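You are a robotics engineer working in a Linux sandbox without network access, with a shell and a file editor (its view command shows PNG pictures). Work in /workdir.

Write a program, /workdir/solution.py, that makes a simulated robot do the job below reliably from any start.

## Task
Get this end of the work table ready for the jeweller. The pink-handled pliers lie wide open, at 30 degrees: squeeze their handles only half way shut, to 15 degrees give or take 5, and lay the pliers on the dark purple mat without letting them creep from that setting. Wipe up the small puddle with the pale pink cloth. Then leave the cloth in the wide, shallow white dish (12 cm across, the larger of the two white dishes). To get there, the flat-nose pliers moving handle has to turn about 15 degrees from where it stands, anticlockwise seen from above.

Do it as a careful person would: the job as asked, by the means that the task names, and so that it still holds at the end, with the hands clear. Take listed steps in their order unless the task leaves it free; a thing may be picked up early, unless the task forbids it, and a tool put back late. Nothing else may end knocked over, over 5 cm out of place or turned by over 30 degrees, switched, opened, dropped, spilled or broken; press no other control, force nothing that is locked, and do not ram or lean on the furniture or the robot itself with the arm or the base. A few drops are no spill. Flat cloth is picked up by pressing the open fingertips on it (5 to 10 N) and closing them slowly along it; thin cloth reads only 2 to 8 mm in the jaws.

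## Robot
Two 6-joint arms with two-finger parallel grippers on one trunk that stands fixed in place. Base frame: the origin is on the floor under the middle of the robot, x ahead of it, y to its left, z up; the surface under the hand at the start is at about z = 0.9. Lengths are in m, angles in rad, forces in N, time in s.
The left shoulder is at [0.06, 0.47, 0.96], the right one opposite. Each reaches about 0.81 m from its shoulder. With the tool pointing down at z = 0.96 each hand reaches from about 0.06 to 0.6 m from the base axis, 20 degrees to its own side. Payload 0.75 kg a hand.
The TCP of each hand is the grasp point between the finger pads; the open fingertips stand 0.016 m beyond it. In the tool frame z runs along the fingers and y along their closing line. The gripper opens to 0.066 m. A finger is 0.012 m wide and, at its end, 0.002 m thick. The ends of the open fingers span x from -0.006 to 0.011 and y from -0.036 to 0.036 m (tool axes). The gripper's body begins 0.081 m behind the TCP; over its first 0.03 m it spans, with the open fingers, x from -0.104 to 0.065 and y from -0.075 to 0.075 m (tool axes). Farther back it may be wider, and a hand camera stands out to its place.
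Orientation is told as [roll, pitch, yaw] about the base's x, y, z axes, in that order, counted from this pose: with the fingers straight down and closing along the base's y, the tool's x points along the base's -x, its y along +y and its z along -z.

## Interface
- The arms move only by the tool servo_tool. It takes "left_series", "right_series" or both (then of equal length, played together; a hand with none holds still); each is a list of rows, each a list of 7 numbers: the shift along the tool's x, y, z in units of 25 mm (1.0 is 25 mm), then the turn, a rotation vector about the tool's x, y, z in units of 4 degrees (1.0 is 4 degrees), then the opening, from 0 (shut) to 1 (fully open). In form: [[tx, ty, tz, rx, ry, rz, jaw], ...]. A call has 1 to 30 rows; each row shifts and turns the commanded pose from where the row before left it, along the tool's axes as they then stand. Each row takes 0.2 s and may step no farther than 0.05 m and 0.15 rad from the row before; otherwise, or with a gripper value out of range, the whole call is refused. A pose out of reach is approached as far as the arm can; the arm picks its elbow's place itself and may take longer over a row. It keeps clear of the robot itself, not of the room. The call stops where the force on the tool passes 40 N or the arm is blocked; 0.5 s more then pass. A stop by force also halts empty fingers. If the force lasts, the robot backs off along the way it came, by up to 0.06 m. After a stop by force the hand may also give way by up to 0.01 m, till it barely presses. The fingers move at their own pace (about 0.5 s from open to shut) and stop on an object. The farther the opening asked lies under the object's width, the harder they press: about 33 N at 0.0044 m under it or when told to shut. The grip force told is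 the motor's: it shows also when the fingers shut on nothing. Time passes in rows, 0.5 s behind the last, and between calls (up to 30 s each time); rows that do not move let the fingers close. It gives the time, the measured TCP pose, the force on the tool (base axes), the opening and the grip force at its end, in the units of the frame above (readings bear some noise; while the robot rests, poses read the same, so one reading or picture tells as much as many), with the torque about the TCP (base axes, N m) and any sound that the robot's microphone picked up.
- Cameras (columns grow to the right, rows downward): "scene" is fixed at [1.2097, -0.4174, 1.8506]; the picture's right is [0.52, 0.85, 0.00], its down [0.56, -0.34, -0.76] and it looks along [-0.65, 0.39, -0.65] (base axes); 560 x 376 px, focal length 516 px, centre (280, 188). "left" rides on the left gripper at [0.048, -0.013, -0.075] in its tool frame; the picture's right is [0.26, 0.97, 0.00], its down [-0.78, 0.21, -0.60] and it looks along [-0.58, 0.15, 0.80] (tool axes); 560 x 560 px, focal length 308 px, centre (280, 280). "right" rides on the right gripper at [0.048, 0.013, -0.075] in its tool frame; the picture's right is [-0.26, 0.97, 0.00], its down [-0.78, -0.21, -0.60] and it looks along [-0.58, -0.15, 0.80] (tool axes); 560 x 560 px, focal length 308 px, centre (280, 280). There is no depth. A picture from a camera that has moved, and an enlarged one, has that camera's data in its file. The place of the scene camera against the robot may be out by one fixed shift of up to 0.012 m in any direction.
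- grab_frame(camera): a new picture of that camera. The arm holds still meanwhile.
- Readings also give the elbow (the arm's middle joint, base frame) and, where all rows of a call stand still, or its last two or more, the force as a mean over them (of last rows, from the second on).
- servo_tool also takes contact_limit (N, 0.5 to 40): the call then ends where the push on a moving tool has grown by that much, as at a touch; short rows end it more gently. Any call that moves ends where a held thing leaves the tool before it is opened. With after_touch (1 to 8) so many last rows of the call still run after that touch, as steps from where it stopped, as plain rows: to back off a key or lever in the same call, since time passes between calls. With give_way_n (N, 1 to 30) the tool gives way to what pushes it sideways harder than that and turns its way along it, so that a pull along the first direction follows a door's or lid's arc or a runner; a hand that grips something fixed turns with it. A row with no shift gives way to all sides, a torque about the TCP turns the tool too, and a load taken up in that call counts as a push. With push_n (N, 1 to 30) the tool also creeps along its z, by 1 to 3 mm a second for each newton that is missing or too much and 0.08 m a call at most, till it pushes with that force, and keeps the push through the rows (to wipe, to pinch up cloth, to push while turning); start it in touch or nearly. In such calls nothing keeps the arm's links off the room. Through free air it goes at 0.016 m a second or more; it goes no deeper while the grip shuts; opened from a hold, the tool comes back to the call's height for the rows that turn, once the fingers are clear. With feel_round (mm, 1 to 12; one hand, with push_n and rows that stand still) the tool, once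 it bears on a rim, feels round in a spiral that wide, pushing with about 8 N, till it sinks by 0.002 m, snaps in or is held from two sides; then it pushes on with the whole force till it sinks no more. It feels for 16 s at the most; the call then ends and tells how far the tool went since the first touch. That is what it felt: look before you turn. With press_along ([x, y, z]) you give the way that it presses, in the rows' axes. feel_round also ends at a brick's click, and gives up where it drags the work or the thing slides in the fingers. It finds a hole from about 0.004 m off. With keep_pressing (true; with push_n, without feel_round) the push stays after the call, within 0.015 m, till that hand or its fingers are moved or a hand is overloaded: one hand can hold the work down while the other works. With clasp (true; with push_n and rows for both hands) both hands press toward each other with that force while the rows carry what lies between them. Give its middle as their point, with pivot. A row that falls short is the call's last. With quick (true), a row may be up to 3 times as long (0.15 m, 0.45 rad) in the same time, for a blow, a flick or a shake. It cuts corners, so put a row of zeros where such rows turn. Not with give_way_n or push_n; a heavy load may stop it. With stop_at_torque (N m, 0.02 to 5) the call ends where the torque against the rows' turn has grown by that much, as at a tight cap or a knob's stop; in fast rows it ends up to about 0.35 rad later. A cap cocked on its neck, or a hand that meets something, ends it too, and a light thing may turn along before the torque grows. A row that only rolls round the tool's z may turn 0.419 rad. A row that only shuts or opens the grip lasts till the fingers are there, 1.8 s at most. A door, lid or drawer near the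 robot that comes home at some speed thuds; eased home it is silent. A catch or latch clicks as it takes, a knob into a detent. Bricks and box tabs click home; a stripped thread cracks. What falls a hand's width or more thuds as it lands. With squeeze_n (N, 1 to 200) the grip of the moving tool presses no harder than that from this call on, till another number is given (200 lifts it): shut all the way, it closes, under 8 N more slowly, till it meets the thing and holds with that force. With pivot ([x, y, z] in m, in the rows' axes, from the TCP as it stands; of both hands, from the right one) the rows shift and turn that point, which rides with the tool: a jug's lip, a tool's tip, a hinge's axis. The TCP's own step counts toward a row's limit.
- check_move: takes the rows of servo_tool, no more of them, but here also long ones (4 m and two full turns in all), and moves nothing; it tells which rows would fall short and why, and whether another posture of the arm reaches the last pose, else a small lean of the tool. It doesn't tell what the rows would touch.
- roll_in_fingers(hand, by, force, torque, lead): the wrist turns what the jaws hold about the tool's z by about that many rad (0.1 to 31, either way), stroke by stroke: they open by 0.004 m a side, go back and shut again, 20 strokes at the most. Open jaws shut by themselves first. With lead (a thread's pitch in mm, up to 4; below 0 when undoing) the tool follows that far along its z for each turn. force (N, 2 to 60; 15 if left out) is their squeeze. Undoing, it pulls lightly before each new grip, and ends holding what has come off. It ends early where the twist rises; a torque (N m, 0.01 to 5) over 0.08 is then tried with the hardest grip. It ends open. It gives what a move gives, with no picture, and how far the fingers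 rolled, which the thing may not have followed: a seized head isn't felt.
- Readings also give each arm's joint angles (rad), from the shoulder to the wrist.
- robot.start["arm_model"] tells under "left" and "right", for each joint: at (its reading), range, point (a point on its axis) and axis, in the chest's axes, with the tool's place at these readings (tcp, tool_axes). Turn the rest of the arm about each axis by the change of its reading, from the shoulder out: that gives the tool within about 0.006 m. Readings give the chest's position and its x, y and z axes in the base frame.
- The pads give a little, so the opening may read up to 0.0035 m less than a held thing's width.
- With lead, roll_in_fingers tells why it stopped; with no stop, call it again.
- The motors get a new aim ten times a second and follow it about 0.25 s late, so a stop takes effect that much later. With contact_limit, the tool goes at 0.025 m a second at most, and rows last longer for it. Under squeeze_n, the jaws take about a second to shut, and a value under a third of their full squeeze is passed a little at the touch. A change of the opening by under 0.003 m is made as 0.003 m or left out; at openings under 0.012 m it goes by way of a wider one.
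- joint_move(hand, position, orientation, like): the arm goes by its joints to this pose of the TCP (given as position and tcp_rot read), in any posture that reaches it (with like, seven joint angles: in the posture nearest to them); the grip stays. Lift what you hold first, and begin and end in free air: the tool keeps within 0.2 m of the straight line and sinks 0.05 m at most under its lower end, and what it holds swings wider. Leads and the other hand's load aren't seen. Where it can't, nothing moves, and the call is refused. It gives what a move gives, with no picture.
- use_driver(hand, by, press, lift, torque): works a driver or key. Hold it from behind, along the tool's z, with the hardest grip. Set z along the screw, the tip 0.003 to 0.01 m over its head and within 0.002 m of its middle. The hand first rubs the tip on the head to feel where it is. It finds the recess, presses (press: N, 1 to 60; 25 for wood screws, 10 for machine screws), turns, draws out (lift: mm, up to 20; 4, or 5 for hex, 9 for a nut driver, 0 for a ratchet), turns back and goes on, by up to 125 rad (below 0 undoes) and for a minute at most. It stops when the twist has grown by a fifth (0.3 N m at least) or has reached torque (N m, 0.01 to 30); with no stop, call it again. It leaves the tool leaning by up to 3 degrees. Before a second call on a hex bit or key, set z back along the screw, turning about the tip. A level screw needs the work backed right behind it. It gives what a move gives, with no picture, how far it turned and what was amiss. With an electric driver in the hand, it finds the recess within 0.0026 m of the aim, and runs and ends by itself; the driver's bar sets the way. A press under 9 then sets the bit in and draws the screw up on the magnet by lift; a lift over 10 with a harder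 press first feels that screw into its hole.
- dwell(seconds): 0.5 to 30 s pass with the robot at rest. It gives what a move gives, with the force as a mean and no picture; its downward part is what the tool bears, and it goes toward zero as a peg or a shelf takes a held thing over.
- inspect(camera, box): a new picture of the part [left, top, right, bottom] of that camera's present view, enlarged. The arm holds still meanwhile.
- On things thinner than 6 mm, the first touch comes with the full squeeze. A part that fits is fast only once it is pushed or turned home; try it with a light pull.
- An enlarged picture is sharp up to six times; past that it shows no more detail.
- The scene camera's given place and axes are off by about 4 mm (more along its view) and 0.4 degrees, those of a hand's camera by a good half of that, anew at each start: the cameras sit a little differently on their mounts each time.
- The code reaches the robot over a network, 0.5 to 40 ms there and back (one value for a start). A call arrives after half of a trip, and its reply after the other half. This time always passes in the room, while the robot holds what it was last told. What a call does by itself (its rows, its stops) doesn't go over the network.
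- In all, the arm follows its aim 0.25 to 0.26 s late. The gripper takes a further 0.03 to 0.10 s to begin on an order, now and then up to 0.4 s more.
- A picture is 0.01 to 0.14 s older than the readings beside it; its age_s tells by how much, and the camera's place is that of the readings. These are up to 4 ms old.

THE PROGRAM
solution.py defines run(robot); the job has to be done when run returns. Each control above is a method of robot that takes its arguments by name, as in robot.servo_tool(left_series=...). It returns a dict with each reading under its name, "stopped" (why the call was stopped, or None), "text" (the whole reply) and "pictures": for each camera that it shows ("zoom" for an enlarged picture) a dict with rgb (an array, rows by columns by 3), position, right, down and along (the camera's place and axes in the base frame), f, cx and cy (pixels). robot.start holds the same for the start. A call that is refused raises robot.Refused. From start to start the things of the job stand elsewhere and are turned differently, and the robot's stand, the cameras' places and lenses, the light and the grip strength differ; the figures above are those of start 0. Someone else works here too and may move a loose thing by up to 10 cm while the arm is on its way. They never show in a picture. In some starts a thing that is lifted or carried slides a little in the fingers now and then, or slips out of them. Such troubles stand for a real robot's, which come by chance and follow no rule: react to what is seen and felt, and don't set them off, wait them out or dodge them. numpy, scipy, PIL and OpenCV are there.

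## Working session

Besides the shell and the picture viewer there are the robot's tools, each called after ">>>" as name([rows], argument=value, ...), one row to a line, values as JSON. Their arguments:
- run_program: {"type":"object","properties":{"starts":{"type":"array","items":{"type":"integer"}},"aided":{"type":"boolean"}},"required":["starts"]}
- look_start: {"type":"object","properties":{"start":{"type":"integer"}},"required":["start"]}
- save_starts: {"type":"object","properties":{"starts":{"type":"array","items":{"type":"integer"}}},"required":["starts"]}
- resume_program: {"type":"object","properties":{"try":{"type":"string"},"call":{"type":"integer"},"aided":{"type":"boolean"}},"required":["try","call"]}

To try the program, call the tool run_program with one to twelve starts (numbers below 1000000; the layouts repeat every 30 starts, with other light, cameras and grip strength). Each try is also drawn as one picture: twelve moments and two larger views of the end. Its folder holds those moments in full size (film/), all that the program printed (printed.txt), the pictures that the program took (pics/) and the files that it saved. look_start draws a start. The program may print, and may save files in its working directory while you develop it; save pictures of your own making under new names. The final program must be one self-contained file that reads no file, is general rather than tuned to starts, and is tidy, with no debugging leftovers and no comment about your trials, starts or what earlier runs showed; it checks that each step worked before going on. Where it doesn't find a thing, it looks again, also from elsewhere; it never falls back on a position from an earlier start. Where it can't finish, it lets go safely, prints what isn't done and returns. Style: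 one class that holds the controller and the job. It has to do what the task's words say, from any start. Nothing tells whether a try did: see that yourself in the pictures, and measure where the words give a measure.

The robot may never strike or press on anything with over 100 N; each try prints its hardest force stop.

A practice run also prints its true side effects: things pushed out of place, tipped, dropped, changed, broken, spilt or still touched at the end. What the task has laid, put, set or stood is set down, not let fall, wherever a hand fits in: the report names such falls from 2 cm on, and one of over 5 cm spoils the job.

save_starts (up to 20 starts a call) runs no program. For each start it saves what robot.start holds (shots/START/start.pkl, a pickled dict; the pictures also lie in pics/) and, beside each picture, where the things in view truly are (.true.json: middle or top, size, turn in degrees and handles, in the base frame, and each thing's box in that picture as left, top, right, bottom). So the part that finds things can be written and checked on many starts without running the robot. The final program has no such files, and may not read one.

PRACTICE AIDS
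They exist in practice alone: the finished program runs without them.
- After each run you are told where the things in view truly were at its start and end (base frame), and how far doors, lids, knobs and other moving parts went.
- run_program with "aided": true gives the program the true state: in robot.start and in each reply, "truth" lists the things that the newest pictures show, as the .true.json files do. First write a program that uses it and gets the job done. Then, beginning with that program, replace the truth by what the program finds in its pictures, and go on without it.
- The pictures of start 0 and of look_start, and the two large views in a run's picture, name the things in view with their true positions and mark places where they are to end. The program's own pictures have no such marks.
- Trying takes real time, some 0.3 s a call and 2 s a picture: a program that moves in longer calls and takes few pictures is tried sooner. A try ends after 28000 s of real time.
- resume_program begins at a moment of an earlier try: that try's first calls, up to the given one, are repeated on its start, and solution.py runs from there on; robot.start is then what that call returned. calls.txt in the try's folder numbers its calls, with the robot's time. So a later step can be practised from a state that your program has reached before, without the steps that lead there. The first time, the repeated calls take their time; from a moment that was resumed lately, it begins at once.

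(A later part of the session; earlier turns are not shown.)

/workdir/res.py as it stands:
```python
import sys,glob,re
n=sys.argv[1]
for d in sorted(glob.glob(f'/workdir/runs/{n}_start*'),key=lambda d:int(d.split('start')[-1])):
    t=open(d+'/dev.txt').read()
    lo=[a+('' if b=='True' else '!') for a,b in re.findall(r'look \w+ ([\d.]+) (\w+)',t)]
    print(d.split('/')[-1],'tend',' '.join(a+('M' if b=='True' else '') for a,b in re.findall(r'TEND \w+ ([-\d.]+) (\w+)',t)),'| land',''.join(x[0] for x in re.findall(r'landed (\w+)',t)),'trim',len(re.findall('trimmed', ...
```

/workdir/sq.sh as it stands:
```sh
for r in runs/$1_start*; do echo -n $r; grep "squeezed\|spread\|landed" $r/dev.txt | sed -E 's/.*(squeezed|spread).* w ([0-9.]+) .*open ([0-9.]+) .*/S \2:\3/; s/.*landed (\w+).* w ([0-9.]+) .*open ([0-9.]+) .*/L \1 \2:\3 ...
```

```bash
cd /workdir && sh sq.sh 024; sh sq.sh 020; python3 res.py 024; python3 res.py 020
```

```text
runs/024_start10
  True 66.0:28.1 | 47.9:27.5 45.7:24.8 44.4:22.7 43.2:20.5 41.8:18.1 39.6:13.8 
  True 32.3:13.8 | 
runs/024_start13
  True 65.8:30.0 | 54.2:29.5 50.2:27.5 49.3:26.5 47.6:24.3 46.4:24.0 44.4:23.0 43.5:22.3 41.5:20.0 40.6:19.5 38.6:16.8 37.4:16.0 
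  True 32.8:16.0 | 
runs/024_start14
  True 66.0:30.0 | 53.9:29.9 50.9:27.9 49.0:24.1 47.9:23.1 45.8:20.6 44.9:19.1 43.0:15.7 
  True 32.6:15.7 | 
runs/024_start15
  True 66.1:30.0 | 53.6:29.2 51.4:17.7 45.5:16.0 
  True 33.3:16.0 | 
runs/024_start4
  True 66.0:30.0 | 53.6:28.4 50.4:5.7 
  True 15.2:7.3 | 19.2:13.2 22.0:17.1 
  True 32.8:17.1 | 
  True 65.8:21.3 | 63.0:21.2 54.2:18.7 50.6:15.1 
runs/024_start5
  True 65.8:30.0 | 50.3:28.1 49.1:27.3 47.6:25.1 46.3:24.6 44.4:21.2 43.3:21.0 41.3:18.1 40.3:16.7 39.3:15.3 
  True 32.9:15.2 | 
runs/024_start6
  True 65.9:30.0 | 53.9:29.8 51.2:28.5 49.1:24.9 47.3:23.3 46.3:21.7 44.2:18.6 43.3:18.5 41.3:12.6 
  True 33.3:12.6 | 
runs/024_start7
  True 65.1:30.0 | 50.8:28.0 49.1:26.7 48.1:24.9 43.7:18.8 46.2:18.7 42.4:18.0 38.2:12.1 
  True 15.8:15.1 | 
  True 32.5:15.2 | 
runs/024_start8
  True 66.0:30.0 | 55.0:29.1 50.7:26.6 49.4:24.8 48.4:23.3 46.0:19.8 42.5:14.0 
  True 32.8:14.0 | 
runs/024_start9
  True 65.8:30.0 | 57.1:29.8 54.1:28.4 50.2:23.9 49.4:23.5 47.5:20.4 45.6:16.6 44.6:16.2 
  True 32.0:16.2 | 
runs/020_start0
  True 65.7:29.5 | 62.7:29.1 59.7:28.1 57.0:27.0 54.0:25.8 50.9:24.6 48.3:21.8 44.5:8.8 
  True 33.4:8.8 | 
  True 33.4:9.6 | 
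runs/020_start12
  True 66.0:30.0 | 57.5:29.7 54.9:27.9 52.5:26.6 49.9:25.6 47.6:23.0 45.0:18.7 42.9:16.8 
  True 32.5:16.8 | 
runs/020_start2
  True 66.0:30.0 | 60.4:29.9 57.5:29.0 54.7:28.2 52.2:26.0 49.3:22.0 46.4:18.0 44.2:15.1 
  True 32.6:15.1 | 
runs/020_start22
  True 66.0:30.0 | 55.8:29.4 53.7:25.6 51.7:24.0 49.8:19.7 47.5:17.6 46.0:15.7 
  True 32.3:15.7 | 
runs/020_start3
  True 65.9:30.0 | 51.8:27.3 49.4:23.5 47.3:19.9 45.1:16.3 
  True 33.8:16.3 | 
  True 65.9:21.6 | 48.1:21.0 46.2:20.2 44.3:16.8 
  True 33.2:16.7 | 
runs/020_start31
  True 65.8:30.0 | 56.8:28.9 54.8:28.2 52.5:27.1 50.2:23.7 47.8:15.1 
  True 33.1:15.1 | 
024_start4 tend 15.8 -9.6 1.8 6.1M -0.4M | land TTTT trim 2 drawn 0 pinch 2 drops ['0.0'] stow T lost 0 otherstops 0 looks 10 [] 
024_start5 tend 16.3 -0.2 0.0M | land TT trim 0 drawn 0 pinch 2 drops ['0.0'] stow T lost 0 otherstops 0 looks 6 [] 
024_start6 tend 16.5 -3.1 0.5M | land TT trim 0 drawn 0 pinch 1 drops ['1.04'] stow  lost 0 otherstops 0 looks 6 ['0.53!'] EXC
024_start7 tend 16.7 -3.5 -0.2 -0.5M | land TTT trim 0 drawn 0 pinch 2 drops ['0.88'] stow T lost 0 otherstops 0 looks 8 ['0.27!'] 
024_start8 tend 16.5 -1.8 -0.7M | land TT trim 0 drawn 0 pinch 2 drops ['0.2'] stow T lost 1 otherstops 0 looks 10 [] 
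024_start9 tend 15.6 0.8 -0.9M | land TT trim 0 drawn 0 pinch 2 drops ['0.0'] stow T lost 0 otherstops 0 looks 6 ['0.64!'] 
024_start10 tend 16.4 -1.7 -0.1M | land TT trim 0 drawn 0 pinch 2 drops ['0.0'] stow T lost 0 otherstops 0 looks 6 ['0.56!'] 
024_start13 tend 16.8 0.7 -3.0M | land TT trim 0 drawn 0 pinch 1 drops ['0.88'] stow T lost 1 otherstops 0 looks 5 [] 
024_start14 tend 15.7 0.2 0.3M | land TT trim 0 drawn 0 pinch 2 drops ['0.44'] stow T lost 1 otherstops 0 looks 6 ['0.74!'] 
024_start15 tend 16.6 0.7 2.2M | land TT trim 2 drawn 0 pinch 1 drops ['0.0'] stow T lost 1 otherstops 0 looks 5 [] 
020_start0 tend 16.5 -6.8 -5.6 -0.4M | land TTT trim 3 drawn 0 pinch 1 drops ['0.0'] stow T lost 3 otherstops 0 looks 7 [] 
020_start2 tend 15.9 -0.4 1.5M | land TT trim 6 drawn 0 pinch 1 drops ['0.0'] stow T lost 1 otherstops 0 looks 5 [] 
020_start3 tend 16.6 0.8 6.3 1.3 2.9M | land TTTT trim 2 drawn 0 pinch 2 drops ['0.0'] stow T lost 1 otherstops 0 looks 10 [] 
020_start12 tend 17.2 1.6 0.6M | land TT trim 1 drawn 0 pinch 3 drops ['1.24', '0.0'] stow T lost 0 otherstops 0 looks 8 ['0.52!'] 
020_start22 tend 15.3 0.2 0.1M | land TT trim 2 drawn 0 pinch 1 drops ['0.0'] stow T lost 1 otherstops 0 looks 7 [] 
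020_start31 tend 17.1 -0.4 2.9M | land TT trim 0 drawn 0 pinch 2 drops ['0.0'] stow T lost 0 otherstops 0 looks 8 ['0.46!'] 
```

```bash
cd /workdir && for r in runs/02[04]_start*; do echo -n "${r#runs/} "; grep -E "\] (landed|eased|gripped|lifted|set|open|trimmed) " $r/dev.txt | awk '/CKPT/{exit} {print}' | sed -E 's/^\[[^]]*\] (\w)\w*.* w ([0-9.]+) .*open ([-0-9.]+) .*/\1:\3/' | tr '\n' ' '; echo; done
```

```text
020_start0 [16s #15]    pliers (array([494.7, -67.1, 905. , 128.8,  29.1]), np.float64(1.009), 0.94, np.float64(1.0)) TRUE [0.508, -0.074, 0.905] open 30.0 yaw -37.0 tilt 0 c:30.0 [20s #18]    pliers (array([496.2, -68.3, 905. , 127.6,  29.5]), np.float64(1.003), 0.94, np.float64(1.0)) TRUE [0.508, -0.074, 0.905] open 30.0 yaw -37.0 tilt 0 c:30.0 [21s #20]    pliers (array([496. , -68.1, 905. , 127.6,  29.6]), np.float64(1.002), 0.94, np.float64(1.0)) TRUE [0.508, -0.074, 0.905] open 30.0 yaw -37.0 tilt 0 c:30.0 [23s #23]    pliers (array([495.8, -67.6, 905. , 127.6,  29.5]), np.float64(0.996), 0.94, np.float64(0.98)) TRUE [0.508, -0.074, 0.905] open 30.0 yaw -37.0 tilt 0 c:30.0 [24s #25]    pliers (array([495.8, -67.7, 905. , 127.5,  29.5]), np.float64(0.998), 0.94, np.float64(0.98)) TRUE [0.508, -0.074, 0.905] open 30.0 yaw -37.0 tilt 0 l:29.5 [31s #30]    pliers (array([495.4, -67.3, 905. , 127. ,  29.1]), np.float64(1.007), 0.94, np.float64(0.95)) TRUE [0.508, -0.074, 0.905] open 29.5 yaw -37.0 tilt 0 s:29.1 [33s #32]    pliers (array([495.5, -67. , 905. , 127. ,  28.9]), np.float64(1.001), 0.94, np.float64(0.95)) TRUE [0.509, -0.074, 0.905] open 29.1 yaw -38.0 tilt 0 s:28.1 [34s #34]    pliers (array([495.9, -66.7, 905. , 126.6,  27.8]), np.float64(0.999), 0.94, np.float64(0.95)) TRUE [0.509, -0.073, 0.905] open 28.1 yaw -38.0 tilt 0 s:27.0 [36s #36]    pliers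 (array([496.3, -66.4, 905. , 126.3,  26.8]), np.float64(1.001), 0.94, np.float64(0.95)) TRUE [0.509, -0.073, 0.905] open 27.0 yaw -39.0 tilt 0 s:25.8 [38s #38]    pliers (array([497. , -65.9, 905. , 126.2,  25.6]), np.float64(1.001), 0.94, np.float64(0.95)) TRUE [0.51, -0.073, 0.905] open 25.8 yaw -40.0 tilt 0 s:24.6 [40s #40]    pliers (array([497.8, -65.4, 905. , 126. ,  24.3]), np.float64(1.0), 0.94, np.float64(0.95)) TRUE [0.511, -0.072, 0.905] open 24.6 yaw -41.0 tilt 0 s:21.8 [41s #42]    pliers (array([497.7, -65.4, 905. , 125.8,  21.4]), np.float64(0.998), 0.94, np.float64(0.95)) TRUE [0.511, -0.072, 0.905] open 21.8 yaw -43.0 tilt 0 s:8.8 [44s #44]    pliers (array([497.5, -66.8, 905. , 125.9,   8.4]), np.float64(1.002), 0.93, np.float64(0.95)) TRUE [0.51, -0.074, 0.905] open 8.8 yaw -49.0 tilt 0 [52s #50]    pliers (array([496.7, -67.6, 905. , 127.1,   8.2]), np.float64(1.004), 0.94, np.float64(1.0)) TRUE [0.51, -0.074, 0.905] open 8.8 yaw -49.0 tilt 0 [58s #54]    pliers (array([497. , -68.1, 905. , 126.8,   8.6]), np.float64(0.994), 0.94, np.float64(1.0)) TRUE [0.51, -0.074, 0.905] open 8.8 yaw -49.0 tilt 0 c:8.8 [62s #56]    pliers (array([496.4, -67.4, 905. , 126.9,   8.6]), np.float64(1.006), 0.93, np.float64(0.98)) TRUE [0.51, -0.074, 0.905] open 8.8 yaw -49.0 tilt 0 c:8.8 [69s #62]    pliers (array([496.4, -67.2, 905. , 126.8,   8.7]), np.float64(0.999), 0.92, np.float64(0.85)) TRUE [0.51, -0.074, 0.905] open 8.8 yaw -49.0 tilt 0 l:8.8 e:7.8 g:7.8 [81s #68]    pliers (array([500.2, -68.3, 905. , 126.8,  10.2]), np.float64(0.958), 0.89, np.float64(0.72)) TRUE [0.51, -0.073, 0.906] open 7.8 yaw -49.0 tilt 8 t:8.3 [84s #70]    pliers (array([501.2, -65.4, 905. , 130.3,  10.9]), np.float64(1.001), 0.89, np.float64(0.72)) TRUE [0.511, -0.07, 0.906] open 8.3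 yaw -45.0 tilt 8 l:9.6 o:9.6 [96s #77]    pliers (array([495.7, -63.1, 905. , 130.6,   9.4]), np.float64(0.995), 0.94, np.float64(1.0)) TRUE [0.509, -0.069, 0.905] open 9.6 yaw -45.0 tilt 0 [101s #81]    pliers (array([496. , -63.2, 905. , 130.6,   9.4]), np.float64(0.994), 0.94, np.float64(1.0)) TRUE [0.509, -0.069, 0.905] open 9.6 yaw -45.0 tilt 0 c:9.6 [105s #83]    pliers (array([494.8, -62. , 905. , 130.9,   9.4]), np.float64(1.01), 0.93, np.float64(0.88)) TRUE [0.509, -0.069, 0.905] open 9.6 yaw -45.0 tilt 0 c:9.6 [107s #85]    pliers (array([494.6, -61.9, 905. , 130.9,   9.5]), np.float64(1.002), 0.93, np.float64(0.88)) TRUE [0.509, -0.069, 0.905] open 9.6 yaw -45.0 tilt 0 c:9.6 [109s #87]    pliers (array([494.8, -62. , 905. , 130.8,   9.4]), np.float64(0.998), 0.93, np.float64(0.9)) TRUE [0.509, -0.069, 0.905] open 9.6 yaw -45.0 tilt 0 c:9.6 [113s #91]    pliers (array([494.9, -62. , 905. , 130.9,   9.4]), np.float64(0.998), 0.91, np.float64(0.88)) TRUE [0.509, -0.069, 0.905] open 9.6 yaw -45.0 tilt 0 c:9.6 [116s #93]    pliers (array([494.9, -62. , 905. , 130.9,   9.5]), np.float64(1.0), 0.91, np.float64(0.88)) TRUE [0.509, -0.069, 0.905] open 9.6 yaw -45.0 tilt 0 c:9.6 [118s #95]    pliers (array([495.1, -62.1, 905. , 130.9,   9.5]), np.float64(1.001), 0.91, np.float64(0.88)) TRUE [0.509, -0.069, 0.905] open 9.6 yaw -45.0 tilt 0 l:9.6 e:9.9 g:9.9 [134s #103]    pliers (array([497.9, -61.9, 905. , 130.8,  10.9]), np.float64(0.981), 0.9, np.float64(0.72)) TRUE [0.51, -0.068, 0.905] open 9.9 yaw -44.0 tilt 3 t:9.9 [136s #105]    pliers (array([498.2, -59.9, 905. , 133.8,  11.2]), np.float64(1.0), 0.9, np.float64(0.72)) TRUE [0.51, -0.066, 0.905] open 9.9 yaw -41.0 tilt 4 l:9.9 g:10.3 g:10.3 g:10.2 g:10.2 g:10.2 s:9.5 [157s #120]    pliers (array([ 323.4, -204.7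,  909. ,  121.9,   10.8]), np.float64(0.954), 0.9, np.float64(0.7)) TRUE [0.335, -0.208, 0.91] open 9.5 yaw -52.0 tilt 7 t:14.6 [159s #122]    pliers (array([ 324.8, -203.2,  909. ,  122.5,   15.5]), np.float64(0.998), 0.92, np.float64(0.68)) TRUE [0.336, -0.205, 0.91] open 14.6 yaw -49.0 tilt 7 o:15.1 [170s #128]    pliers (array([ 317.3, -202.5,  909. ,  125.7,   14.6]), np.float64(1.003), 0.96, np.float64(1.0)) TRUE [0.333, -0.208, 0.909] open 15.1 yaw -47.0 tilt 0 h:15.1 p:15.1 l:15.1 w:15.1 w:15.1 l:15.1 [251s #171] CHECK [ 319.4 -202.2  909.   125.4   15.6] True TRUE [0.333, -0.208, 0.909] open 15.1 yaw -47.0 tilt 0 
020_start12 [18s #15]    pliers (array([ 474. , -192.9,  905. ,   22.4,   29.7]), np.float64(0.998), 0.95, np.float64(1.0)) TRUE [0.471, -0.178, 0.905] open 30.0 yaw -143.0 tilt 0 c:30.0 [20s #17]    pliers (array([ 472.5, -191.6,  905. ,   21.4,   29.7]), np.float64(0.976), 0.96, np.float64(0.98)) TRUE [0.471, -0.178, 0.905] open 30.0 yaw -143.0 tilt 0 c:30.0 [23s #20]    pliers (array([ 472.7, -191. ,  905. ,   21. ,   29.7]), np.float64(0.999), 0.96, np.float64(0.95)) TRUE [0.471, -0.178, 0.905] open 30.0 yaw -143.0 tilt 0 l:30.0 [29s #24]    pliers (array([ 473. , -191.1,  905. ,   20.6,   29.7]), np.float64(1.0), 0.96, np.float64(0.95)) TRUE [0.471, -0.178, 0.905] open 30.0 yaw -143.0 tilt 0 s:30.0 [30s #26]    pliers (array([ 473. , -190.8,  905. ,   20.5,   29.8]), np.float64(1.001), 0.96, np.float64(0.95)) TRUE [0.471, -0.178, 0.905] open 30.0 yaw -143.0 tilt 0 s:30.0 [32s #28]    pliers (array([ 473.1, -190.8,  905. ,   20.6,   29.8]), np.float64(0.999), 0.96, np.float64(0.95)) TRUE [0.471, -0.178, 0.905] open 30.0 yaw -143.0 tilt 0 s:29.7 [34s #30]    pliers (array([ 473.6, -191.2,  905. ,   20.6,   29.5]), np.float64(1.002), 0.96, np.float64(0.95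)) TRUE [0.471, -0.178, 0.905] open 29.7 yaw -143.0 tilt 0 s:27.9 [35s #32]    pliers (array([ 474. , -192.5,  905. ,   20.2,   27.7]), np.float64(1.0), 0.96, np.float64(0.95)) TRUE [0.472, -0.18, 0.905] open 27.9 yaw -144.0 tilt 0 s:26.6 [37s #34]    pliers (array([ 475.2, -194.1,  905. ,   20.3,   26.3]), np.float64(1.001), 0.96, np.float64(0.95)) TRUE [0.472, -0.181, 0.905] open 26.6 yaw -145.0 tilt 0 s:25.6 [39s #36]    pliers (array([ 475.8, -195.4,  905. ,   20.5,   25.4]), np.float64(1.0), 0.96, np.float64(0.95)) TRUE [0.473, -0.183, 0.905] open 25.6 yaw -145.0 tilt 0 s:23.0 [41s #38]    pliers (array([ 476.2, -196.1,  905. ,   20.6,   22.8]), np.float64(1.0), 0.96, np.float64(0.95)) TRUE [0.474, -0.183, 0.905] open 23.0 yaw -146.0 tilt 0 s:18.7 [44s #40]    pliers (array([ 476.2, -196.1,  905. ,   21.2,   18.5]), np.float64(1.001), 0.96, np.float64(0.95)) TRUE [0.474, -0.183, 0.905] open 18.7 yaw -148.0 tilt 0 s:16.8 [46s #43]    pliers (array([ 476.1, -195.3,  905. ,   21.5,   16.5]), np.float64(0.997), 0.96, np.float64(0.95)) TRUE [0.474, -0.183, 0.905] open 16.8 yaw -148.0 tilt 0 [54s #49]    pliers (array([ 475.1, -198.3,  905. ,   23. ,   16.6]), np.float64(0.999), 0.95, np.float64(1.0)) TRUE [0.474, -0.183, 0.905] open 16.8 yaw -148.0 tilt 0 [60s #53]    pliers (array([ 476.4, -198.3,  905. ,   23.2,   16.5]), np.float64(0.995), 0.93, np.float64(1.0)) TRUE [0.474, -0.183, 0.905] open 16.8 yaw -148.0 tilt 0 c:16.8 [64s #55]    pliers (array([ 476.6, -198.2,  905. ,   23.4,   16.8]), np.float64(0.995), 0.94, np.float64(0.88)) TRUE [0.474, -0.183, 0.905] open 16.8 yaw -148.0 tilt 0 c:16.8 [69s #57]    pliers (array([ 477.2, -198. ,  905. ,   23.2,   16.9]), np.float64(1.003), 0.93, np.float64(0.82)) TRUE [0.474, -0.183, 0.905] open 16.8 yaw -148.0 tilt 0 l:16.8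 e:16.6 g:16.6 [81s #63]    pliers (array([ 477.8, -197.4,  905. ,   23. ,   16.9]), np.float64(1.005), 0.88, np.float64(0.68)) TRUE [0.474, -0.183, 0.905] open 16.6 yaw -148.0 tilt 0 l:16.5 g:16.5 g:16.5 g:16.5 g:16.5 g:16.5 s:16.4 [106s #79]    pliers (array([ 290.4, -241.6,  909. ,  342.4,   17.8]), np.float64(1.001), 0.94, np.float64(0.6)) TRUE [0.287, -0.231, 0.91] open 16.4 yaw 173.0 tilt 2 t:16.4 [108s #81]    pliers (array([ 289. , -243.3,  909. ,  344.7,   17.7]), np.float64(1.004), 0.94, np.float64(0.6)) TRUE [0.285, -0.233, 0.91] open 16.4 yaw 176.0 tilt 2 o:16.6 [118s #87]    pliers (array([ 282.4, -246.2,  909. ,  345.8,   15.6]), np.float64(0.987), 0.93, np.float64(1.0)) TRUE [0.284, -0.235, 0.909] open 16.6 yaw 176.0 tilt 0 h:16.6 p:16.6 l:16.6 w:16.6 w:16.6 l:16.6 h:16.6 p:16.6 l:16.6 w:16.6 w:16.6 l:16.6 h:16.6 p:16.6 l:16.6 l:16.6 [304s #185] CHECK [ 282.5 -249.4  909.   347.1   16.6] True TRUE [0.284, -0.235, 0.909] open 16.6 yaw 176.0 tilt 0 
020_start2 [16s #15]    pliers (array([ 512.6, -101. ,  905. ,   86.6,   29.6]), np.float64(1.003), 0.93, np.float64(1.0)) TRUE [0.512, -0.097, 0.905] open 30.0 yaw -78.0 tilt 0 c:30.0 [19s #18]    pliers (array([ 512.8, -100.1,  905. ,   86.8,   29.6]), np.float64(0.98), 0.95, np.float64(1.0)) TRUE [0.512, -0.097, 0.905] open 30.0 yaw -78.0 tilt 0 c:30.0 [22s #21]    pliers (array([512.7, -99.9, 905. ,  86.4,  29.8]), np.float64(1.004), 0.94, np.float64(0.98)) TRUE [0.512, -0.097, 0.905] open 30.0 yaw -78.0 tilt 0 c:30.0 [23s #23]    pliers (array([ 512.6, -100.1,  905. ,   86.5,   29.7]), np.float64(0.999), 0.95, np.float64(0.98)) TRUE [0.512, -0.097, 0.905] open 30.0 yaw -78.0 tilt 0 l:30.0 [29s #27]    pliers (array([512.6, -99.6, 905. ,  86.4,  29.9]), np.float64(1.0), 0.94, np.float64(0.98)) TRUE [0.512, -0.097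, 0.905] open 30.0 yaw -78.0 tilt 0 s:30.0 [31s #29]    pliers (array([512.7, -99.4, 905. ,  86.3,  30. ]), np.float64(1.003), 0.94, np.float64(0.98)) TRUE [0.512, -0.097, 0.905] open 30.0 yaw -78.0 tilt 0 s:29.9 [32s #31]    pliers (array([512.7, -99.4, 905. ,  86.2,  29.8]), np.float64(0.999), 0.94, np.float64(0.98)) TRUE [0.512, -0.097, 0.905] open 29.9 yaw -79.0 tilt 0 s:29.0 [34s #33]    pliers (array([514.2, -99.4, 905. ,  86.4,  29. ]), np.float64(1.001), 0.94, np.float64(0.95)) TRUE [0.513, -0.097, 0.905] open 29.0 yaw -79.0 tilt 0 s:28.2 [36s #35]    pliers (array([515.2, -99.4, 905. ,  86.5,  28.1]), np.float64(0.999), 0.94, np.float64(0.95)) TRUE [0.514, -0.097, 0.905] open 28.2 yaw -79.0 tilt 0 s:26.0 [37s #37]    pliers (array([515.7, -99.4, 905. ,  86.4,  26. ]), np.float64(1.001), 0.94, np.float64(0.95)) TRUE [0.515, -0.097, 0.905] open 26.0 yaw -80.0 tilt 0 s:22.0 [39s #39]    pliers (array([515.8, -99.7, 905. ,  86.5,  21.8]), np.float64(0.997), 0.94, np.float64(0.95)) TRUE [0.515, -0.097, 0.905] open 22.0 yaw -82.0 tilt 0 s:18.0 [41s #41]    pliers (array([516.1, -99.8, 905. ,  86.7,  17.6]), np.float64(1.0), 0.94, np.float64(0.95)) TRUE [0.515, -0.097, 0.905] open 18.0 yaw -84.0 tilt 0 s:15.1 [44s #44]    pliers (array([ 517. , -100.1,  905. ,   86.7,   14.7]), np.float64(0.999), 0.94, np.float64(0.95)) TRUE [0.516, -0.097, 0.905] open 15.1 yaw -86.0 tilt 0 [52s #50]    pliers (array([ 516.7, -100.9,  905. ,   87. ,   14.6]), np.float64(1.008), 0.93, np.float64(1.0)) TRUE [0.516, -0.097, 0.905] open 15.1 yaw -86.0 tilt 0 [57s #54]    pliers (array([ 516.7, -101. ,  905. ,   86.7,   14.7]), np.float64(1.007), 0.95, np.float64(0.98)) TRUE [0.516, -0.097, 0.905] open 15.1 yaw -86.0 tilt 0 c:15.1 [62s #57]    pliers (array([ 517.2, -101.4,  905. ,   86.9,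   14.8]), np.float64(0.988), 0.92, np.float64(0.9)) TRUE [0.516, -0.097, 0.905] open 15.1 yaw -86.0 tilt 0 c:15.1 [67s #60]    pliers (array([ 517.4, -101.2,  905. ,   86.7,   14.8]), np.float64(0.999), 0.91, np.float64(0.85)) TRUE [0.516, -0.097, 0.905] open 15.1 yaw -86.0 tilt 0 l:15.1 e:18.4 g:18.4 [79s #66]    pliers (array([522.7, -97.5, 905. ,  89.9,  22. ]), np.float64(1.054), 0.75, np.float64(0.6)) TRUE [0.52, -0.099, 0.905] open 18.4 yaw -82.0 tilt 1 t:18.4 [85s #68]    pliers (array([ 518.1, -107.9,  905. ,   94.4,   17.5]), np.float64(0.874), 0.92, np.float64(0.57)) TRUE [0.519, -0.099, 0.911] open 18.4 yaw -76.0 tilt 1 l:18.4 g:17.9 g:17.9 g:17.9 g:17.9 g:17.9 g:17.9 s:18.0 [108s #85]    pliers (array([ 328.1, -184. ,  909. ,  129. ,   11.8]), np.float64(0.948), 0.82, np.float64(0.35)) TRUE [0.323, -0.173, 0.91] open 18.0 yaw -41.0 tilt 2 t:21.2 [114s #87]    pliers (array([ 318.3, -171.5,  909. ,  127. ,   24.5]), np.float64(1.118), 0.81, np.float64(0.6)) TRUE [0.323, -0.172, 0.909] open 21.2 yaw -41.0 tilt 0 t:17.7 [119s #89]    pliers (array([ 318.8, -175. ,  909. ,  130.9,   18.9]), np.float64(0.973), 0.85, np.float64(0.6)) TRUE [0.321, -0.173, 0.909] open 17.7 yaw -39.0 tilt 0 t:17.5 [121s #91]    pliers (array([ 327.6, -182.1,  909. ,  135.1,   12.7]), np.float64(0.904), 0.82, np.float64(0.38)) TRUE [0.321, -0.173, 0.909] open 17.5 yaw -36.0 tilt 0 t:17.5 [125s #93]    pliers (array([ 328.5, -183.1,  909. ,  133.6,   12. ]), np.float64(0.894), 0.82, np.float64(0.32)) TRUE [0.322, -0.172, 0.909] open 17.5 yaw -37.0 tilt 1 t:17.5 [128s #95]    pliers (array([ 321.3, -173.8,  909. ,  129.9,   16.9]), np.float64(0.956), 0.85, np.float64(0.62)) TRUE [0.323, -0.171, 0.909] open 17.5 yaw -40.0 tilt 0 o:17.5 [141s #101]    pliers (array([ 323.7, -173.7,  909.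 ,  130.5,   16.5]), np.float64(0.999), 0.93, np.float64(1.0)) TRUE [0.323, -0.171, 0.909] open 17.5 yaw -40.0 tilt 0 h:17.5 p:17.5 l:17.5 w:17.5 w:17.5 l:17.5 [216s #143] CHECK [ 325.1 -173.9  909.   131.4   18.5] True TRUE [0.323, -0.171, 0.909] open 17.5 yaw -40.0 tilt 0 
020_start22 [24s #22]    pliers (array([490.6, -84.4, 905. ,  96.5,  29.7]), np.float64(1.004), 0.94, np.float64(1.0)) TRUE [0.49, -0.083, 0.905] open 30.0 yaw -68.0 tilt 0 c:30.0 [28s #25]    pliers (array([490.3, -84.1, 905. ,  96.5,  29.7]), np.float64(1.012), 0.94, np.float64(1.0)) TRUE [0.49, -0.083, 0.905] open 30.0 yaw -68.0 tilt 0 c:30.0 [33s #31]    pliers (array([489.7, -84. , 905. ,  96.4,  29.7]), np.float64(1.006), 0.95, np.float64(1.0)) TRUE [0.49, -0.083, 0.905] open 30.0 yaw -68.0 tilt 0 l:30.0 [39s #35]    pliers (array([489.8, -83.7, 905. ,  96.5,  29.8]), np.float64(1.004), 0.94, np.float64(0.98)) TRUE [0.49, -0.083, 0.905] open 30.0 yaw -68.0 tilt 0 s:30.0 [41s #37]    pliers (array([489.9, -83.7, 905. ,  96.5,  29.8]), np.float64(1.001), 0.94, np.float64(0.98)) TRUE [0.49, -0.083, 0.905] open 30.0 yaw -68.0 tilt 0 s:30.0 [43s #39]    pliers (array([489.8, -83.8, 905. ,  96.5,  29.9]), np.float64(0.999), 0.94, np.float64(0.98)) TRUE [0.49, -0.083, 0.905] open 30.0 yaw -68.0 tilt 0 s:30.0 [45s #41]    pliers (array([489.8, -83.8, 905. ,  96.5,  29.9]), np.float64(1.001), 0.94, np.float64(0.98)) TRUE [0.49, -0.083, 0.905] open 30.0 yaw -68.0 tilt 0 s:30.0 [47s #43]    pliers (array([489.7, -83.8, 905. ,  96.4,  29.9]), np.float64(1.001), 0.94, np.float64(0.98)) TRUE [0.49, -0.083, 0.905] open 30.0 yaw -68.0 tilt 0 s:30.0 [49s #45]    pliers (array([489.8, -83.9, 905. ,  96.4,  29.9]), np.float64(0.999), 0.94, np.float64(0.98)) TRUE [0.49, -0.083, 0.905] open 30.0 yaw -68.0 tilt 0 s:29.4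 [51s #47]    pliers (array([490. , -83.6, 905. ,  96.2,  29.3]), np.float64(1.002), 0.94, np.float64(0.98)) TRUE [0.49, -0.083, 0.905] open 29.4 yaw -69.0 tilt 0 s:25.6 [53s #49]    pliers (array([489.8, -83.9, 905. ,  96. ,  25.5]), np.float64(0.999), 0.94, np.float64(0.98)) TRUE [0.49, -0.083, 0.905] open 25.6 yaw -71.0 tilt 0 s:24.0 [55s #51]    pliers (array([489.7, -84. , 905. ,  96.2,  23.8]), np.float64(1.001), 0.94, np.float64(0.98)) TRUE [0.49, -0.083, 0.905] open 24.0 yaw -72.0 tilt 0 s:19.7 [57s #53]    pliers (array([489.7, -84.5, 905. ,  96.4,  19.5]), np.float64(0.998), 0.94, np.float64(0.98)) TRUE [0.49, -0.083, 0.905] open 19.7 yaw -73.0 tilt 0 s:17.6 [59s #55]    pliers (array([489.3, -84.5, 905. ,  96.8,  17.3]), np.float64(0.999), 0.94, np.float64(0.98)) TRUE [0.489, -0.083, 0.905] open 17.6 yaw -74.0 tilt 0 s:15.7 [62s #58]    pliers (array([489.5, -84.8, 905. ,  97. ,  15.3]), np.float64(0.998), 0.94, np.float64(0.98)) TRUE [0.489, -0.083, 0.905] open 15.7 yaw -75.0 tilt 0 [71s #64]    pliers (array([490.3, -85. , 905. ,  97.1,  15.2]), np.float64(1.007), 0.94, np.float64(1.0)) TRUE [0.489, -0.083, 0.905] open 15.7 yaw -75.0 tilt 0 [76s #68]    pliers (array([490.9, -85.1, 905. ,  97.2,  15.3]), np.float64(1.005), 0.96, np.float64(0.98)) TRUE [0.489, -0.083, 0.905] open 15.7 yaw -75.0 tilt 0 c:15.7 [80s #71]    pliers (array([490.5, -85. , 905. ,  97. ,  15.3]), np.float64(1.009), 0.92, np.float64(0.88)) TRUE [0.489, -0.083, 0.905] open 15.7 yaw -75.0 tilt 0 c:15.7 [86s #75]    pliers (array([490.4, -84.5, 905. ,  97.1,  15.5]), np.float64(1.003), 0.9, np.float64(0.85)) TRUE [0.489, -0.083, 0.905] open 15.7 yaw -75.0 tilt 0 l:15.7 e:20.5 g:20.5 [100s #81]    pliers (array([494. , -84.1, 905. ,  98.7,  22.1]), np.float64(1.025), 0.77, np.float64(0.6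)) TRUE [0.493, -0.086, 0.905] open 20.5 yaw -71.0 tilt 0 t:20.5 [105s #83]    pliers (array([494.3, -88.3, 905. , 104.3,  20.3]), np.float64(0.936), 0.79, np.float64(0.6)) TRUE [0.494, -0.085, 0.91] open 20.5 yaw -66.0 tilt 1 l:20.5 g:20.5 g:20.5 g:20.5 g:20.5 g:20.5 g:20.5 g:20.5 g:20.5 s:20.6 [135s #102]    pliers (array([ 359.8, -177.4,  909. ,  172.2,   19.3]), np.float64(1.036), 0.86, np.float64(0.6)) TRUE [0.359, -0.175, 0.91] open 20.6 yaw 2.0 tilt 1 t:17.4 [137s #104]    pliers (array([ 359.6, -178.2,  909. ,  173.1,   16. ]), np.float64(1.001), 0.87, np.float64(0.6)) TRUE [0.359, -0.176, 0.909] open 17.4 yaw 1.0 tilt 0 o:15.9 [148s #110]    pliers (array([ 356.9, -180.7,  909. ,  174.4,   15.1]), np.float64(0.997), 0.93, np.float64(1.0)) TRUE [0.356, -0.178, 0.909] open 15.9 yaw 2.0 tilt 0 h:15.9 p:15.9 l:15.9 w:15.9 w:15.9 l:15.9 [226s #151] CHECK [ 356.7 -179.5  909.   174.1   16.2] True TRUE [0.356, -0.178, 0.909] open 15.9 yaw 2.0 tilt 0 
< truncated lines 5-14 >
... open 30.0 yaw -21.0 tilt 0 s:30.0 [37s #36]    pliers (array([ 510.1, -202.2,  905. ,  145.7,   30. ]), np.float64(1.0), 0.96, np.float64(0.95)) TRUE [0.517, -0.218, 0.905] open 30.0 yaw -21.0 tilt 0 s:28.0 [39s #38]    pliers (array([ 510.5, -201.8,  905. ,  146.2,   27.9]), np.float64(0.999), 0.96, np.float64(0.95)) TRUE [0.517, -0.218, 0.905] open 28.0 yaw -21.0 tilt 0 s:26.7 [42s #41]    pliers (array([ 510.9, -201.2,  905. ,  146.6,   26.6]), np.float64(1.001), 0.96, np.float64(0.95)) TRUE [0.517, -0.218, 0.905] open 26.7 yaw -21.0 tilt 0 s:24.9 [44s #44]    pliers (array([ 510.8, -201.3,  905. ,  146.6,   24.8]), np.float64(0.999), 0.96, np.float64(0.95)) TRUE [0.517, -0.218, 0.905] open 24.9 yaw -22.0 tilt 0 s:18.8 [47s #47]    pliers (array([ 510.9, -201.1,  905. ,  147.3,   18.5]), np.float64(0.999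), 0.96, np.float64(0.92)) TRUE [0.517, -0.217, 0.905] open 18.8 yaw -25.0 tilt 0 s:18.7 [50s #50]    pliers (array([ 510.8, -200.9,  905. ,  147.2,   18.6]), np.float64(1.002), 0.96, np.float64(0.92)) TRUE [0.517, -0.217, 0.905] open 18.7 yaw -25.0 tilt 0 s:18.7 [52s #53]    pliers (array([ 510.9, -200.9,  905. ,  147.3,   18.5]), np.float64(1.0), 0.96, np.float64(0.92)) TRUE [0.517, -0.217, 0.905] open 18.7 yaw -25.0 tilt 0 s:18.0 [55s #56]    pliers (array([ 510.2, -201.7,  905. ,  147.3,   17.8]), np.float64(0.998), 0.96, np.float64(0.92)) TRUE [0.517, -0.218, 0.905] open 18.0 yaw -25.0 tilt 0 s:12.1 [58s #59]    pliers (array([ 510.7, -201. ,  905. ,  148.3,   11.8]), np.float64(1.001), 0.95, np.float64(0.92)) TRUE [0.517, -0.217, 0.905] open 12.1 yaw -27.0 tilt 0 [67s #65]    pliers (array([ 509.1, -199.4,  905. ,  148.4,   11.5]), np.float64(1.023), 0.95, np.float64(1.0)) TRUE [0.517, -0.217, 0.905] open 12.0 yaw -27.0 tilt 0 [71s #69]    pliers (array([ 509.8, -199.3,  905. ,  148.3,   11.5]), np.float64(1.015), 0.94, np.float64(1.0)) TRUE [0.517, -0.217, 0.905] open 12.0 yaw -27.0 tilt 0 c:12.0 [75s #72]    pliers (array([ 510.3, -199.2,  905. ,  148.5,   11.5]), np.float64(1.0), 0.95, np.float64(1.0)) TRUE [0.517, -0.217, 0.905] open 12.0 yaw -27.0 tilt 0 l:15.1 [89s #86]    pliers (array([ 510.3, -199.3,  905. ,  147.2,   14.4]), np.float64(0.997), 0.93, np.float64(0.42)) TRUE [0.517, -0.217, 0.905] open 15.1 yaw -27.0 tilt 0 [94s #92]    pliers (array([ 509.9, -199.1,  905. ,  146.6,   14.8]), np.float64(1.017), 0.94, np.float64(1.0)) TRUE [0.518, -0.217, 0.905] open 15.2 yaw -27.0 tilt 0 [100s #96]    pliers (array([ 510.2, -199.6,  905. ,  146.2,   14.9]), np.float64(1.01), 0.93, np.float64(1.0)) TRUE [0.518, -0.217, 0.905] open 15.2 yaw -27.0 tilt 0 c:15.2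 [105s #99]    pliers (array([ 511.1, -199.2,  905. ,  146.5,   15.1]), np.float64(1.001), 0.94, np.float64(0.9)) TRUE [0.518, -0.217, 0.905] open 15.2 yaw -27.0 tilt 0 c:15.2 [113s #103]    pliers (array([ 511. , -199.3,  905. ,  146.7,   15. ]), np.float64(1.001), 0.95, np.float64(0.72)) TRUE [0.518, -0.217, 0.905] open 15.2 yaw -27.0 tilt 0 l:15.2 e:15.4 g:15.4 [126s #112]    pliers (array([ 510.3, -199.5,  905. ,  147. ,   15.4]), np.float64(0.998), 0.9, np.float64(0.65)) TRUE [0.517, -0.217, 0.905] open 15.4 yaw -27.0 tilt 0 l:15.4 g:15.4 g:15.4 g:15.4 g:15.4 g:15.4 g:15.4 g:15.4 g:15.4 s:15.4 [153s #130]    pliers (array([ 317.2, -280.1,  909. ,  239.7,   15. ]), np.float64(0.988), 0.93, np.float64(0.65)) TRUE [0.323, -0.298, 0.909] open 15.4 yaw 65.0 tilt 1 o:15.4 [163s #136]    pliers (array([ 316.4, -282.3,  909. ,  236.9,   14.5]), np.float64(1.024), 0.93, np.float64(1.0)) TRUE [0.321, -0.298, 0.909] open 15.4 yaw 64.0 tilt 0 h:15.4 p:15.4 l:15.4 w:15.4 w:15.4 l:15.4 h:15.4 p:15.4 l:15.4 l:15.4 [269s #192] CHECK [ 315.7 -283.5  909.   236.3   17.4] True TRUE [0.321, -0.298, 0.909] open 15.4 yaw 64.0 tilt 0 
024_start8 [17s #15]    pliers (array([ 511.8, -178.2,  905. ,  110.7,   29.2]), np.float64(1.014), 0.94, np.float64(1.0)) TRUE [0.519, -0.178, 0.905] open 30.0 yaw -55.0 tilt 0 c:30.0 [21s #17]    pliers (array([ 511.6, -177.4,  905. ,  110.7,   29.3]), np.float64(0.991), 0.94, np.float64(0.95)) TRUE [0.519, -0.178, 0.905] open 30.0 yaw -55.0 tilt 0 c:30.0 [25s #20]    pliers (array([ 511.3, -177.7,  905. ,  110.6,   29.4]), np.float64(1.0), 0.96, np.float64(0.95)) TRUE [0.519, -0.178, 0.905] open 30.0 yaw -55.0 tilt 0 l:30.0 [32s #26]    pliers (array([ 511. , -177.1,  905. ,  110.4,   29.1]), np.float64(1.007), 0.87, np.float64(0.95)) TRUE [0.519, -0.178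, 0.905] open 30.0 yaw -55.0 tilt 0 s:30.0 [34s #28]    pliers (array([ 511.1, -176.9,  905. ,  110.3,   29.5]), np.float64(0.998), 0.96, np.float64(0.95)) TRUE [0.519, -0.178, 0.905] open 30.0 yaw -55.0 tilt 0 s:30.0 [36s #30]    pliers (array([ 511.2, -176.9,  905. ,  110.3,   29.5]), np.float64(0.999), 0.97, np.float64(0.95)) TRUE [0.519, -0.178, 0.905] open 30.0 yaw -55.0 tilt 0 s:30.0 [37s #32]    pliers (array([ 511.1, -177. ,  905. ,  110.4,   29.3]), np.float64(0.998), 0.94, np.float64(0.95)) TRUE [0.519, -0.178, 0.905] open 30.0 yaw -55.0 tilt 0 s:29.1 [39s #34]    pliers (array([ 510.4, -177.2,  905. ,  110.4,   28.5]), np.float64(1.001), 0.95, np.float64(0.95)) TRUE [0.519, -0.178, 0.905] open 29.1 yaw -55.0 tilt 0 s:26.6 [41s #36]    pliers (array([ 509.2, -177.6,  905. ,  110.4,   26.1]), np.float64(0.999), 0.97, np.float64(0.95)) TRUE [0.517, -0.179, 0.905] open 26.6 yaw -57.0 tilt 0 s:24.8 [44s #39]    pliers (array([ 510.6, -177.3,  905. ,  110.7,   24.2]), np.float64(1.001), 0.95, np.float64(0.95)) TRUE [0.519, -0.178, 0.905] open 24.8 yaw -57.0 tilt 0 s:23.3 [47s #42]    pliers (array([ 511.6, -176.8,  905. ,  110.9,   22.6]), np.float64(0.999), 0.92, np.float64(0.95)) TRUE [0.52, -0.178, 0.905] open 23.3 yaw -58.0 tilt 0 s:19.8 [49s #45]    pliers (array([ 511.5, -177.2,  905. ,  111.5,   19.1]), np.float64(0.999), 0.94, np.float64(0.95)) TRUE [0.52, -0.178, 0.905] open 19.8 yaw -59.0 tilt 0 s:14.0 [52s #48]    pliers (array([ 511.8, -177.5,  905. ,  112.5,   13.3]), np.float64(1.0), 0.95, np.float64(0.95)) TRUE [0.52, -0.178, 0.905] open 14.0 yaw -61.0 tilt 0 [60s #54]    pliers (array([ 512.8, -178.7,  905. ,  112.9,   13.2]), np.float64(1.014), 0.95, np.float64(1.0)) TRUE [0.52, -0.178, 0.905] open 14.0 yaw -61.0 tilt 0 [67s #58]    pliers (array([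 512. , -179.2,  905. ,  113. ,   13.1]), np.float64(1.004), 0.92, np.float64(1.0)) TRUE [0.52, -0.178, 0.905] open 14.0 yaw -61.0 tilt 0 c:14.0 [72s #60]    pliers (array([ 511.8, -178.8,  905. ,  113. ,   13.3]), np.float64(0.997), 0.82, np.float64(0.98)) TRUE [0.52, -0.178, 0.905] open 14.0 yaw -61.0 tilt 0 c:14.0 [80s #63]    pliers (array([ 512.4, -179. ,  905. ,  113.1,   13.2]), np.float64(0.996), 0.83, np.float64(0.8)) TRUE [0.52, -0.178, 0.905] open 14.0 yaw -61.0 tilt 0 l:14.0 e:14.1 g:14.1 [97s #71]    pliers (array([ 511.4, -179.3,  905. ,  112.7,   13.6]), np.float64(1.003), 0.88, np.float64(0.72)) TRUE [0.52, -0.178, 0.905] open 14.1 yaw -61.0 tilt 0 l:14.1 g:14.2 g:14.2 g:14.2 g:14.2 s:14.2 [120s #86]    pliers (array([ 320.1, -253.8,  909. ,   80. ,   14. ]), np.float64(0.982), 0.91, np.float64(0.7)) TRUE [0.33, -0.251, 0.909] open 14.2 yaw -92.0 tilt 2 o:15.0 [130s #92]    pliers (array([ 322.1, -253.5,  909. ,   82.4,   14.3]), np.float64(1.001), 0.94, np.float64(1.0)) TRUE [0.327, -0.252, 0.909] open 15.0 yaw -91.0 tilt 0 h:15.0 p:15.0 l:15.0 w:15.0 w:15.0 l:15.0 h:15.0 p:15.0 l:15.0 l:15.0 [252s #166] CHECK [ 324.  -253.4  909.    81.8   15.3] True TRUE [0.327, -0.252, 0.909] open 15.0 yaw -91.0 tilt 0 
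024_start9 [18s #15]    pliers (array([ 562.8, -206.7,  905. ,   48.9,   29.8]), np.float64(1.005), 0.94, np.float64(0.98)) TRUE [0.558, -0.19, 0.905] open 30.0 yaw -117.0 tilt 0 c:30.0 [22s #17]    pliers (array([ 562.2, -206.6,  905. ,   48.6,   29.9]), np.float64(1.005), 0.95, np.float64(0.95)) TRUE [0.558, -0.19, 0.905] open 30.0 yaw -117.0 tilt 0 c:30.0 [28s #22]    pliers (array([ 562. , -206.9,  905. ,   48.6,   29.9]), np.float64(0.997), 0.95, np.float64(0.95)) TRUE [0.558, -0.19, 0.905] open 30.0 yaw -117.0 tilt 0 l:30.0 [34s #27]    pliers (array([ 561.9, -206.6,  905. ,   48.6,   30. ]), np.float64(1.004), 0.95, np.float64(0.95)) TRUE [0.558, -0.19, 0.905] open 30.0 yaw -117.0 tilt 0 s:30.0 [36s #29]    pliers (array([ 561.7, -206.4,  905. ,   48.6,   30.1]), np.float64(0.998), 0.95, np.float64(0.95)) TRUE [0.558, -0.19, 0.905] open 30.0 yaw -117.0 tilt 0 s:30.0 [38s #31]    pliers (array([ 561.9, -206.4,  905. ,   48.6,   30.2]), np.float64(1.001), 0.95, np.float64(0.95)) TRUE [0.558, -0.19, 0.905] open 30.0 yaw -117.0 tilt 0 s:29.8 [40s #33]    pliers (array([ 561.8, -206.6,  905. ,   48.5,   29.9]), np.float64(0.998), 0.94, np.float64(0.95)) TRUE [0.558, -0.19, 0.905] open 29.8 yaw -117.0 tilt 0 s:28.4 [42s #35]    pliers (array([ 562.7, -207.3,  905. ,   48.3,   28.5]), np.float64(0.999), 0.94, np.float64(0.95)) TRUE [0.559, -0.191, 0.905] open 28.4 yaw -118.0 tilt 0 s:23.9 [44s #37]    pliers (array([ 563. , -208.6,  905. ,   48.7,   23.8]), np.float64(1.001), 0.95, np.float64(0.95)) TRUE [0.559, -0.192, 0.905] open 23.9 yaw -120.0 tilt 0 s:23.5 [48s #40]    pliers (array([ 562.7, -208.2,  905. ,   48.8,   23.4]), np.float64(0.998), 0.94, np.float64(0.95)) TRUE [0.559, -0.192, 0.905] open 23.5 yaw -120.0 tilt 0 s:20.4 [50s #43]    pliers (array([ 562.1, -208.3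,  905. ,   48.8,   20.4]), np.float64(1.001), 0.94, np.float64(0.95)) TRUE [0.558, -0.192, 0.905] open 20.4 yaw -122.0 tilt 0 s:16.6 [53s #46]    pliers (array([ 561.7, -208.6,  905. ,   48.9,   16.3]), np.float64(0.997), 0.94, np.float64(0.95)) TRUE [0.558, -0.192, 0.905] open 16.6 yaw -123.0 tilt 0 s:16.6 [56s #49]    pliers (array([ 561.9, -208.5,  905. ,   48.9,   16.4]), np.float64(1.001), 0.94, np.float64(0.95)) TRUE [0.558, -0.192, 0.905] open 16.6 yaw -123.0 tilt 0 s:16.2 [58s #52]    pliers (array([ 561.8, -208.3,  905. ,   48.9,   16. ]), np.float64(0.999), 0.94, np.float64(0.95)) TRUE [0.558, -0.192, 0.905] open 16.2 yaw -124.0 tilt 0 [67s #58]    pliers (array([ 562.1, -207.8,  905. ,   49.5,   15.8]), np.float64(1.001), 0.94, np.float64(1.0)) TRUE [0.558, -0.192, 0.905] open 16.2 yaw -124.0 tilt 0 [74s #62]    pliers (array([ 562. , -208.5,  905. ,   49.2,   15.9]), np.float64(1.0), 0.94, np.float64(1.0)) TRUE [0.558, -0.192, 0.905] open 16.2 yaw -124.0 tilt 0 c:16.2 [80s #65]    pliers (array([ 561.7, -209.2,  905. ,   48.7,   15.9]), np.float64(1.006), 0.89, np.float64(0.82)) TRUE [0.558, -0.192, 0.905] open 16.2 yaw -124.0 tilt 0 c:16.2 [86s #68]    pliers (array([ 561.8, -209. ,  905. ,   48.7,   16. ]), np.float64(1.007), 0.87, np.float64(0.68)) TRUE [0.558, -0.192, 0.905] open 16.2 yaw -124.0 tilt 0 l:16.2 e:14.6 g:14.6 [101s #78]    pliers (array([ 564. , -207.4,  905. ,   48. ,   15.7]), np.float64(1.018), 0.84, np.float64(0.68)) TRUE [0.558, -0.192, 0.905] open 14.6 yaw -125.0 tilt 0 l:14.9 g:14.9 g:14.9 g:14.9 g:14.9 g:14.9 g:14.9 g:14.9 g:14.9 g:14.9 g:14.9 g:14.9 g:14.8 g:14.8 s:14.7 [140s #104]    pliers (array([ 380.2, -312.7,  909. ,  176.2,   15.9]), np.float64(1.052), 0.88, np.float64(0.68)) TRUE [0.38, -0.296, 0.909] open 14.7 yaw 2.0 tilt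 2 o:14.7 [150s #110]    pliers (array([ 384.8, -317.7,  909. ,  176.3,   14.1]), np.float64(0.962), 0.96, np.float64(1.0)) TRUE [0.379, -0.3, 0.909] open 14.7 yaw 3.0 tilt 0 h:14.7 p:14.7 l:14.7 w:14.7 w:14.7 l:14.7 h:14.7 p:14.7 l:14.7 l:14.7 [261s #170] CHECK [ 386.5 -317.4  909.   176.1   15.5] True TRUE [0.379, -0.3, 0.909] open 14.7 yaw 3.0 tilt 0 
```

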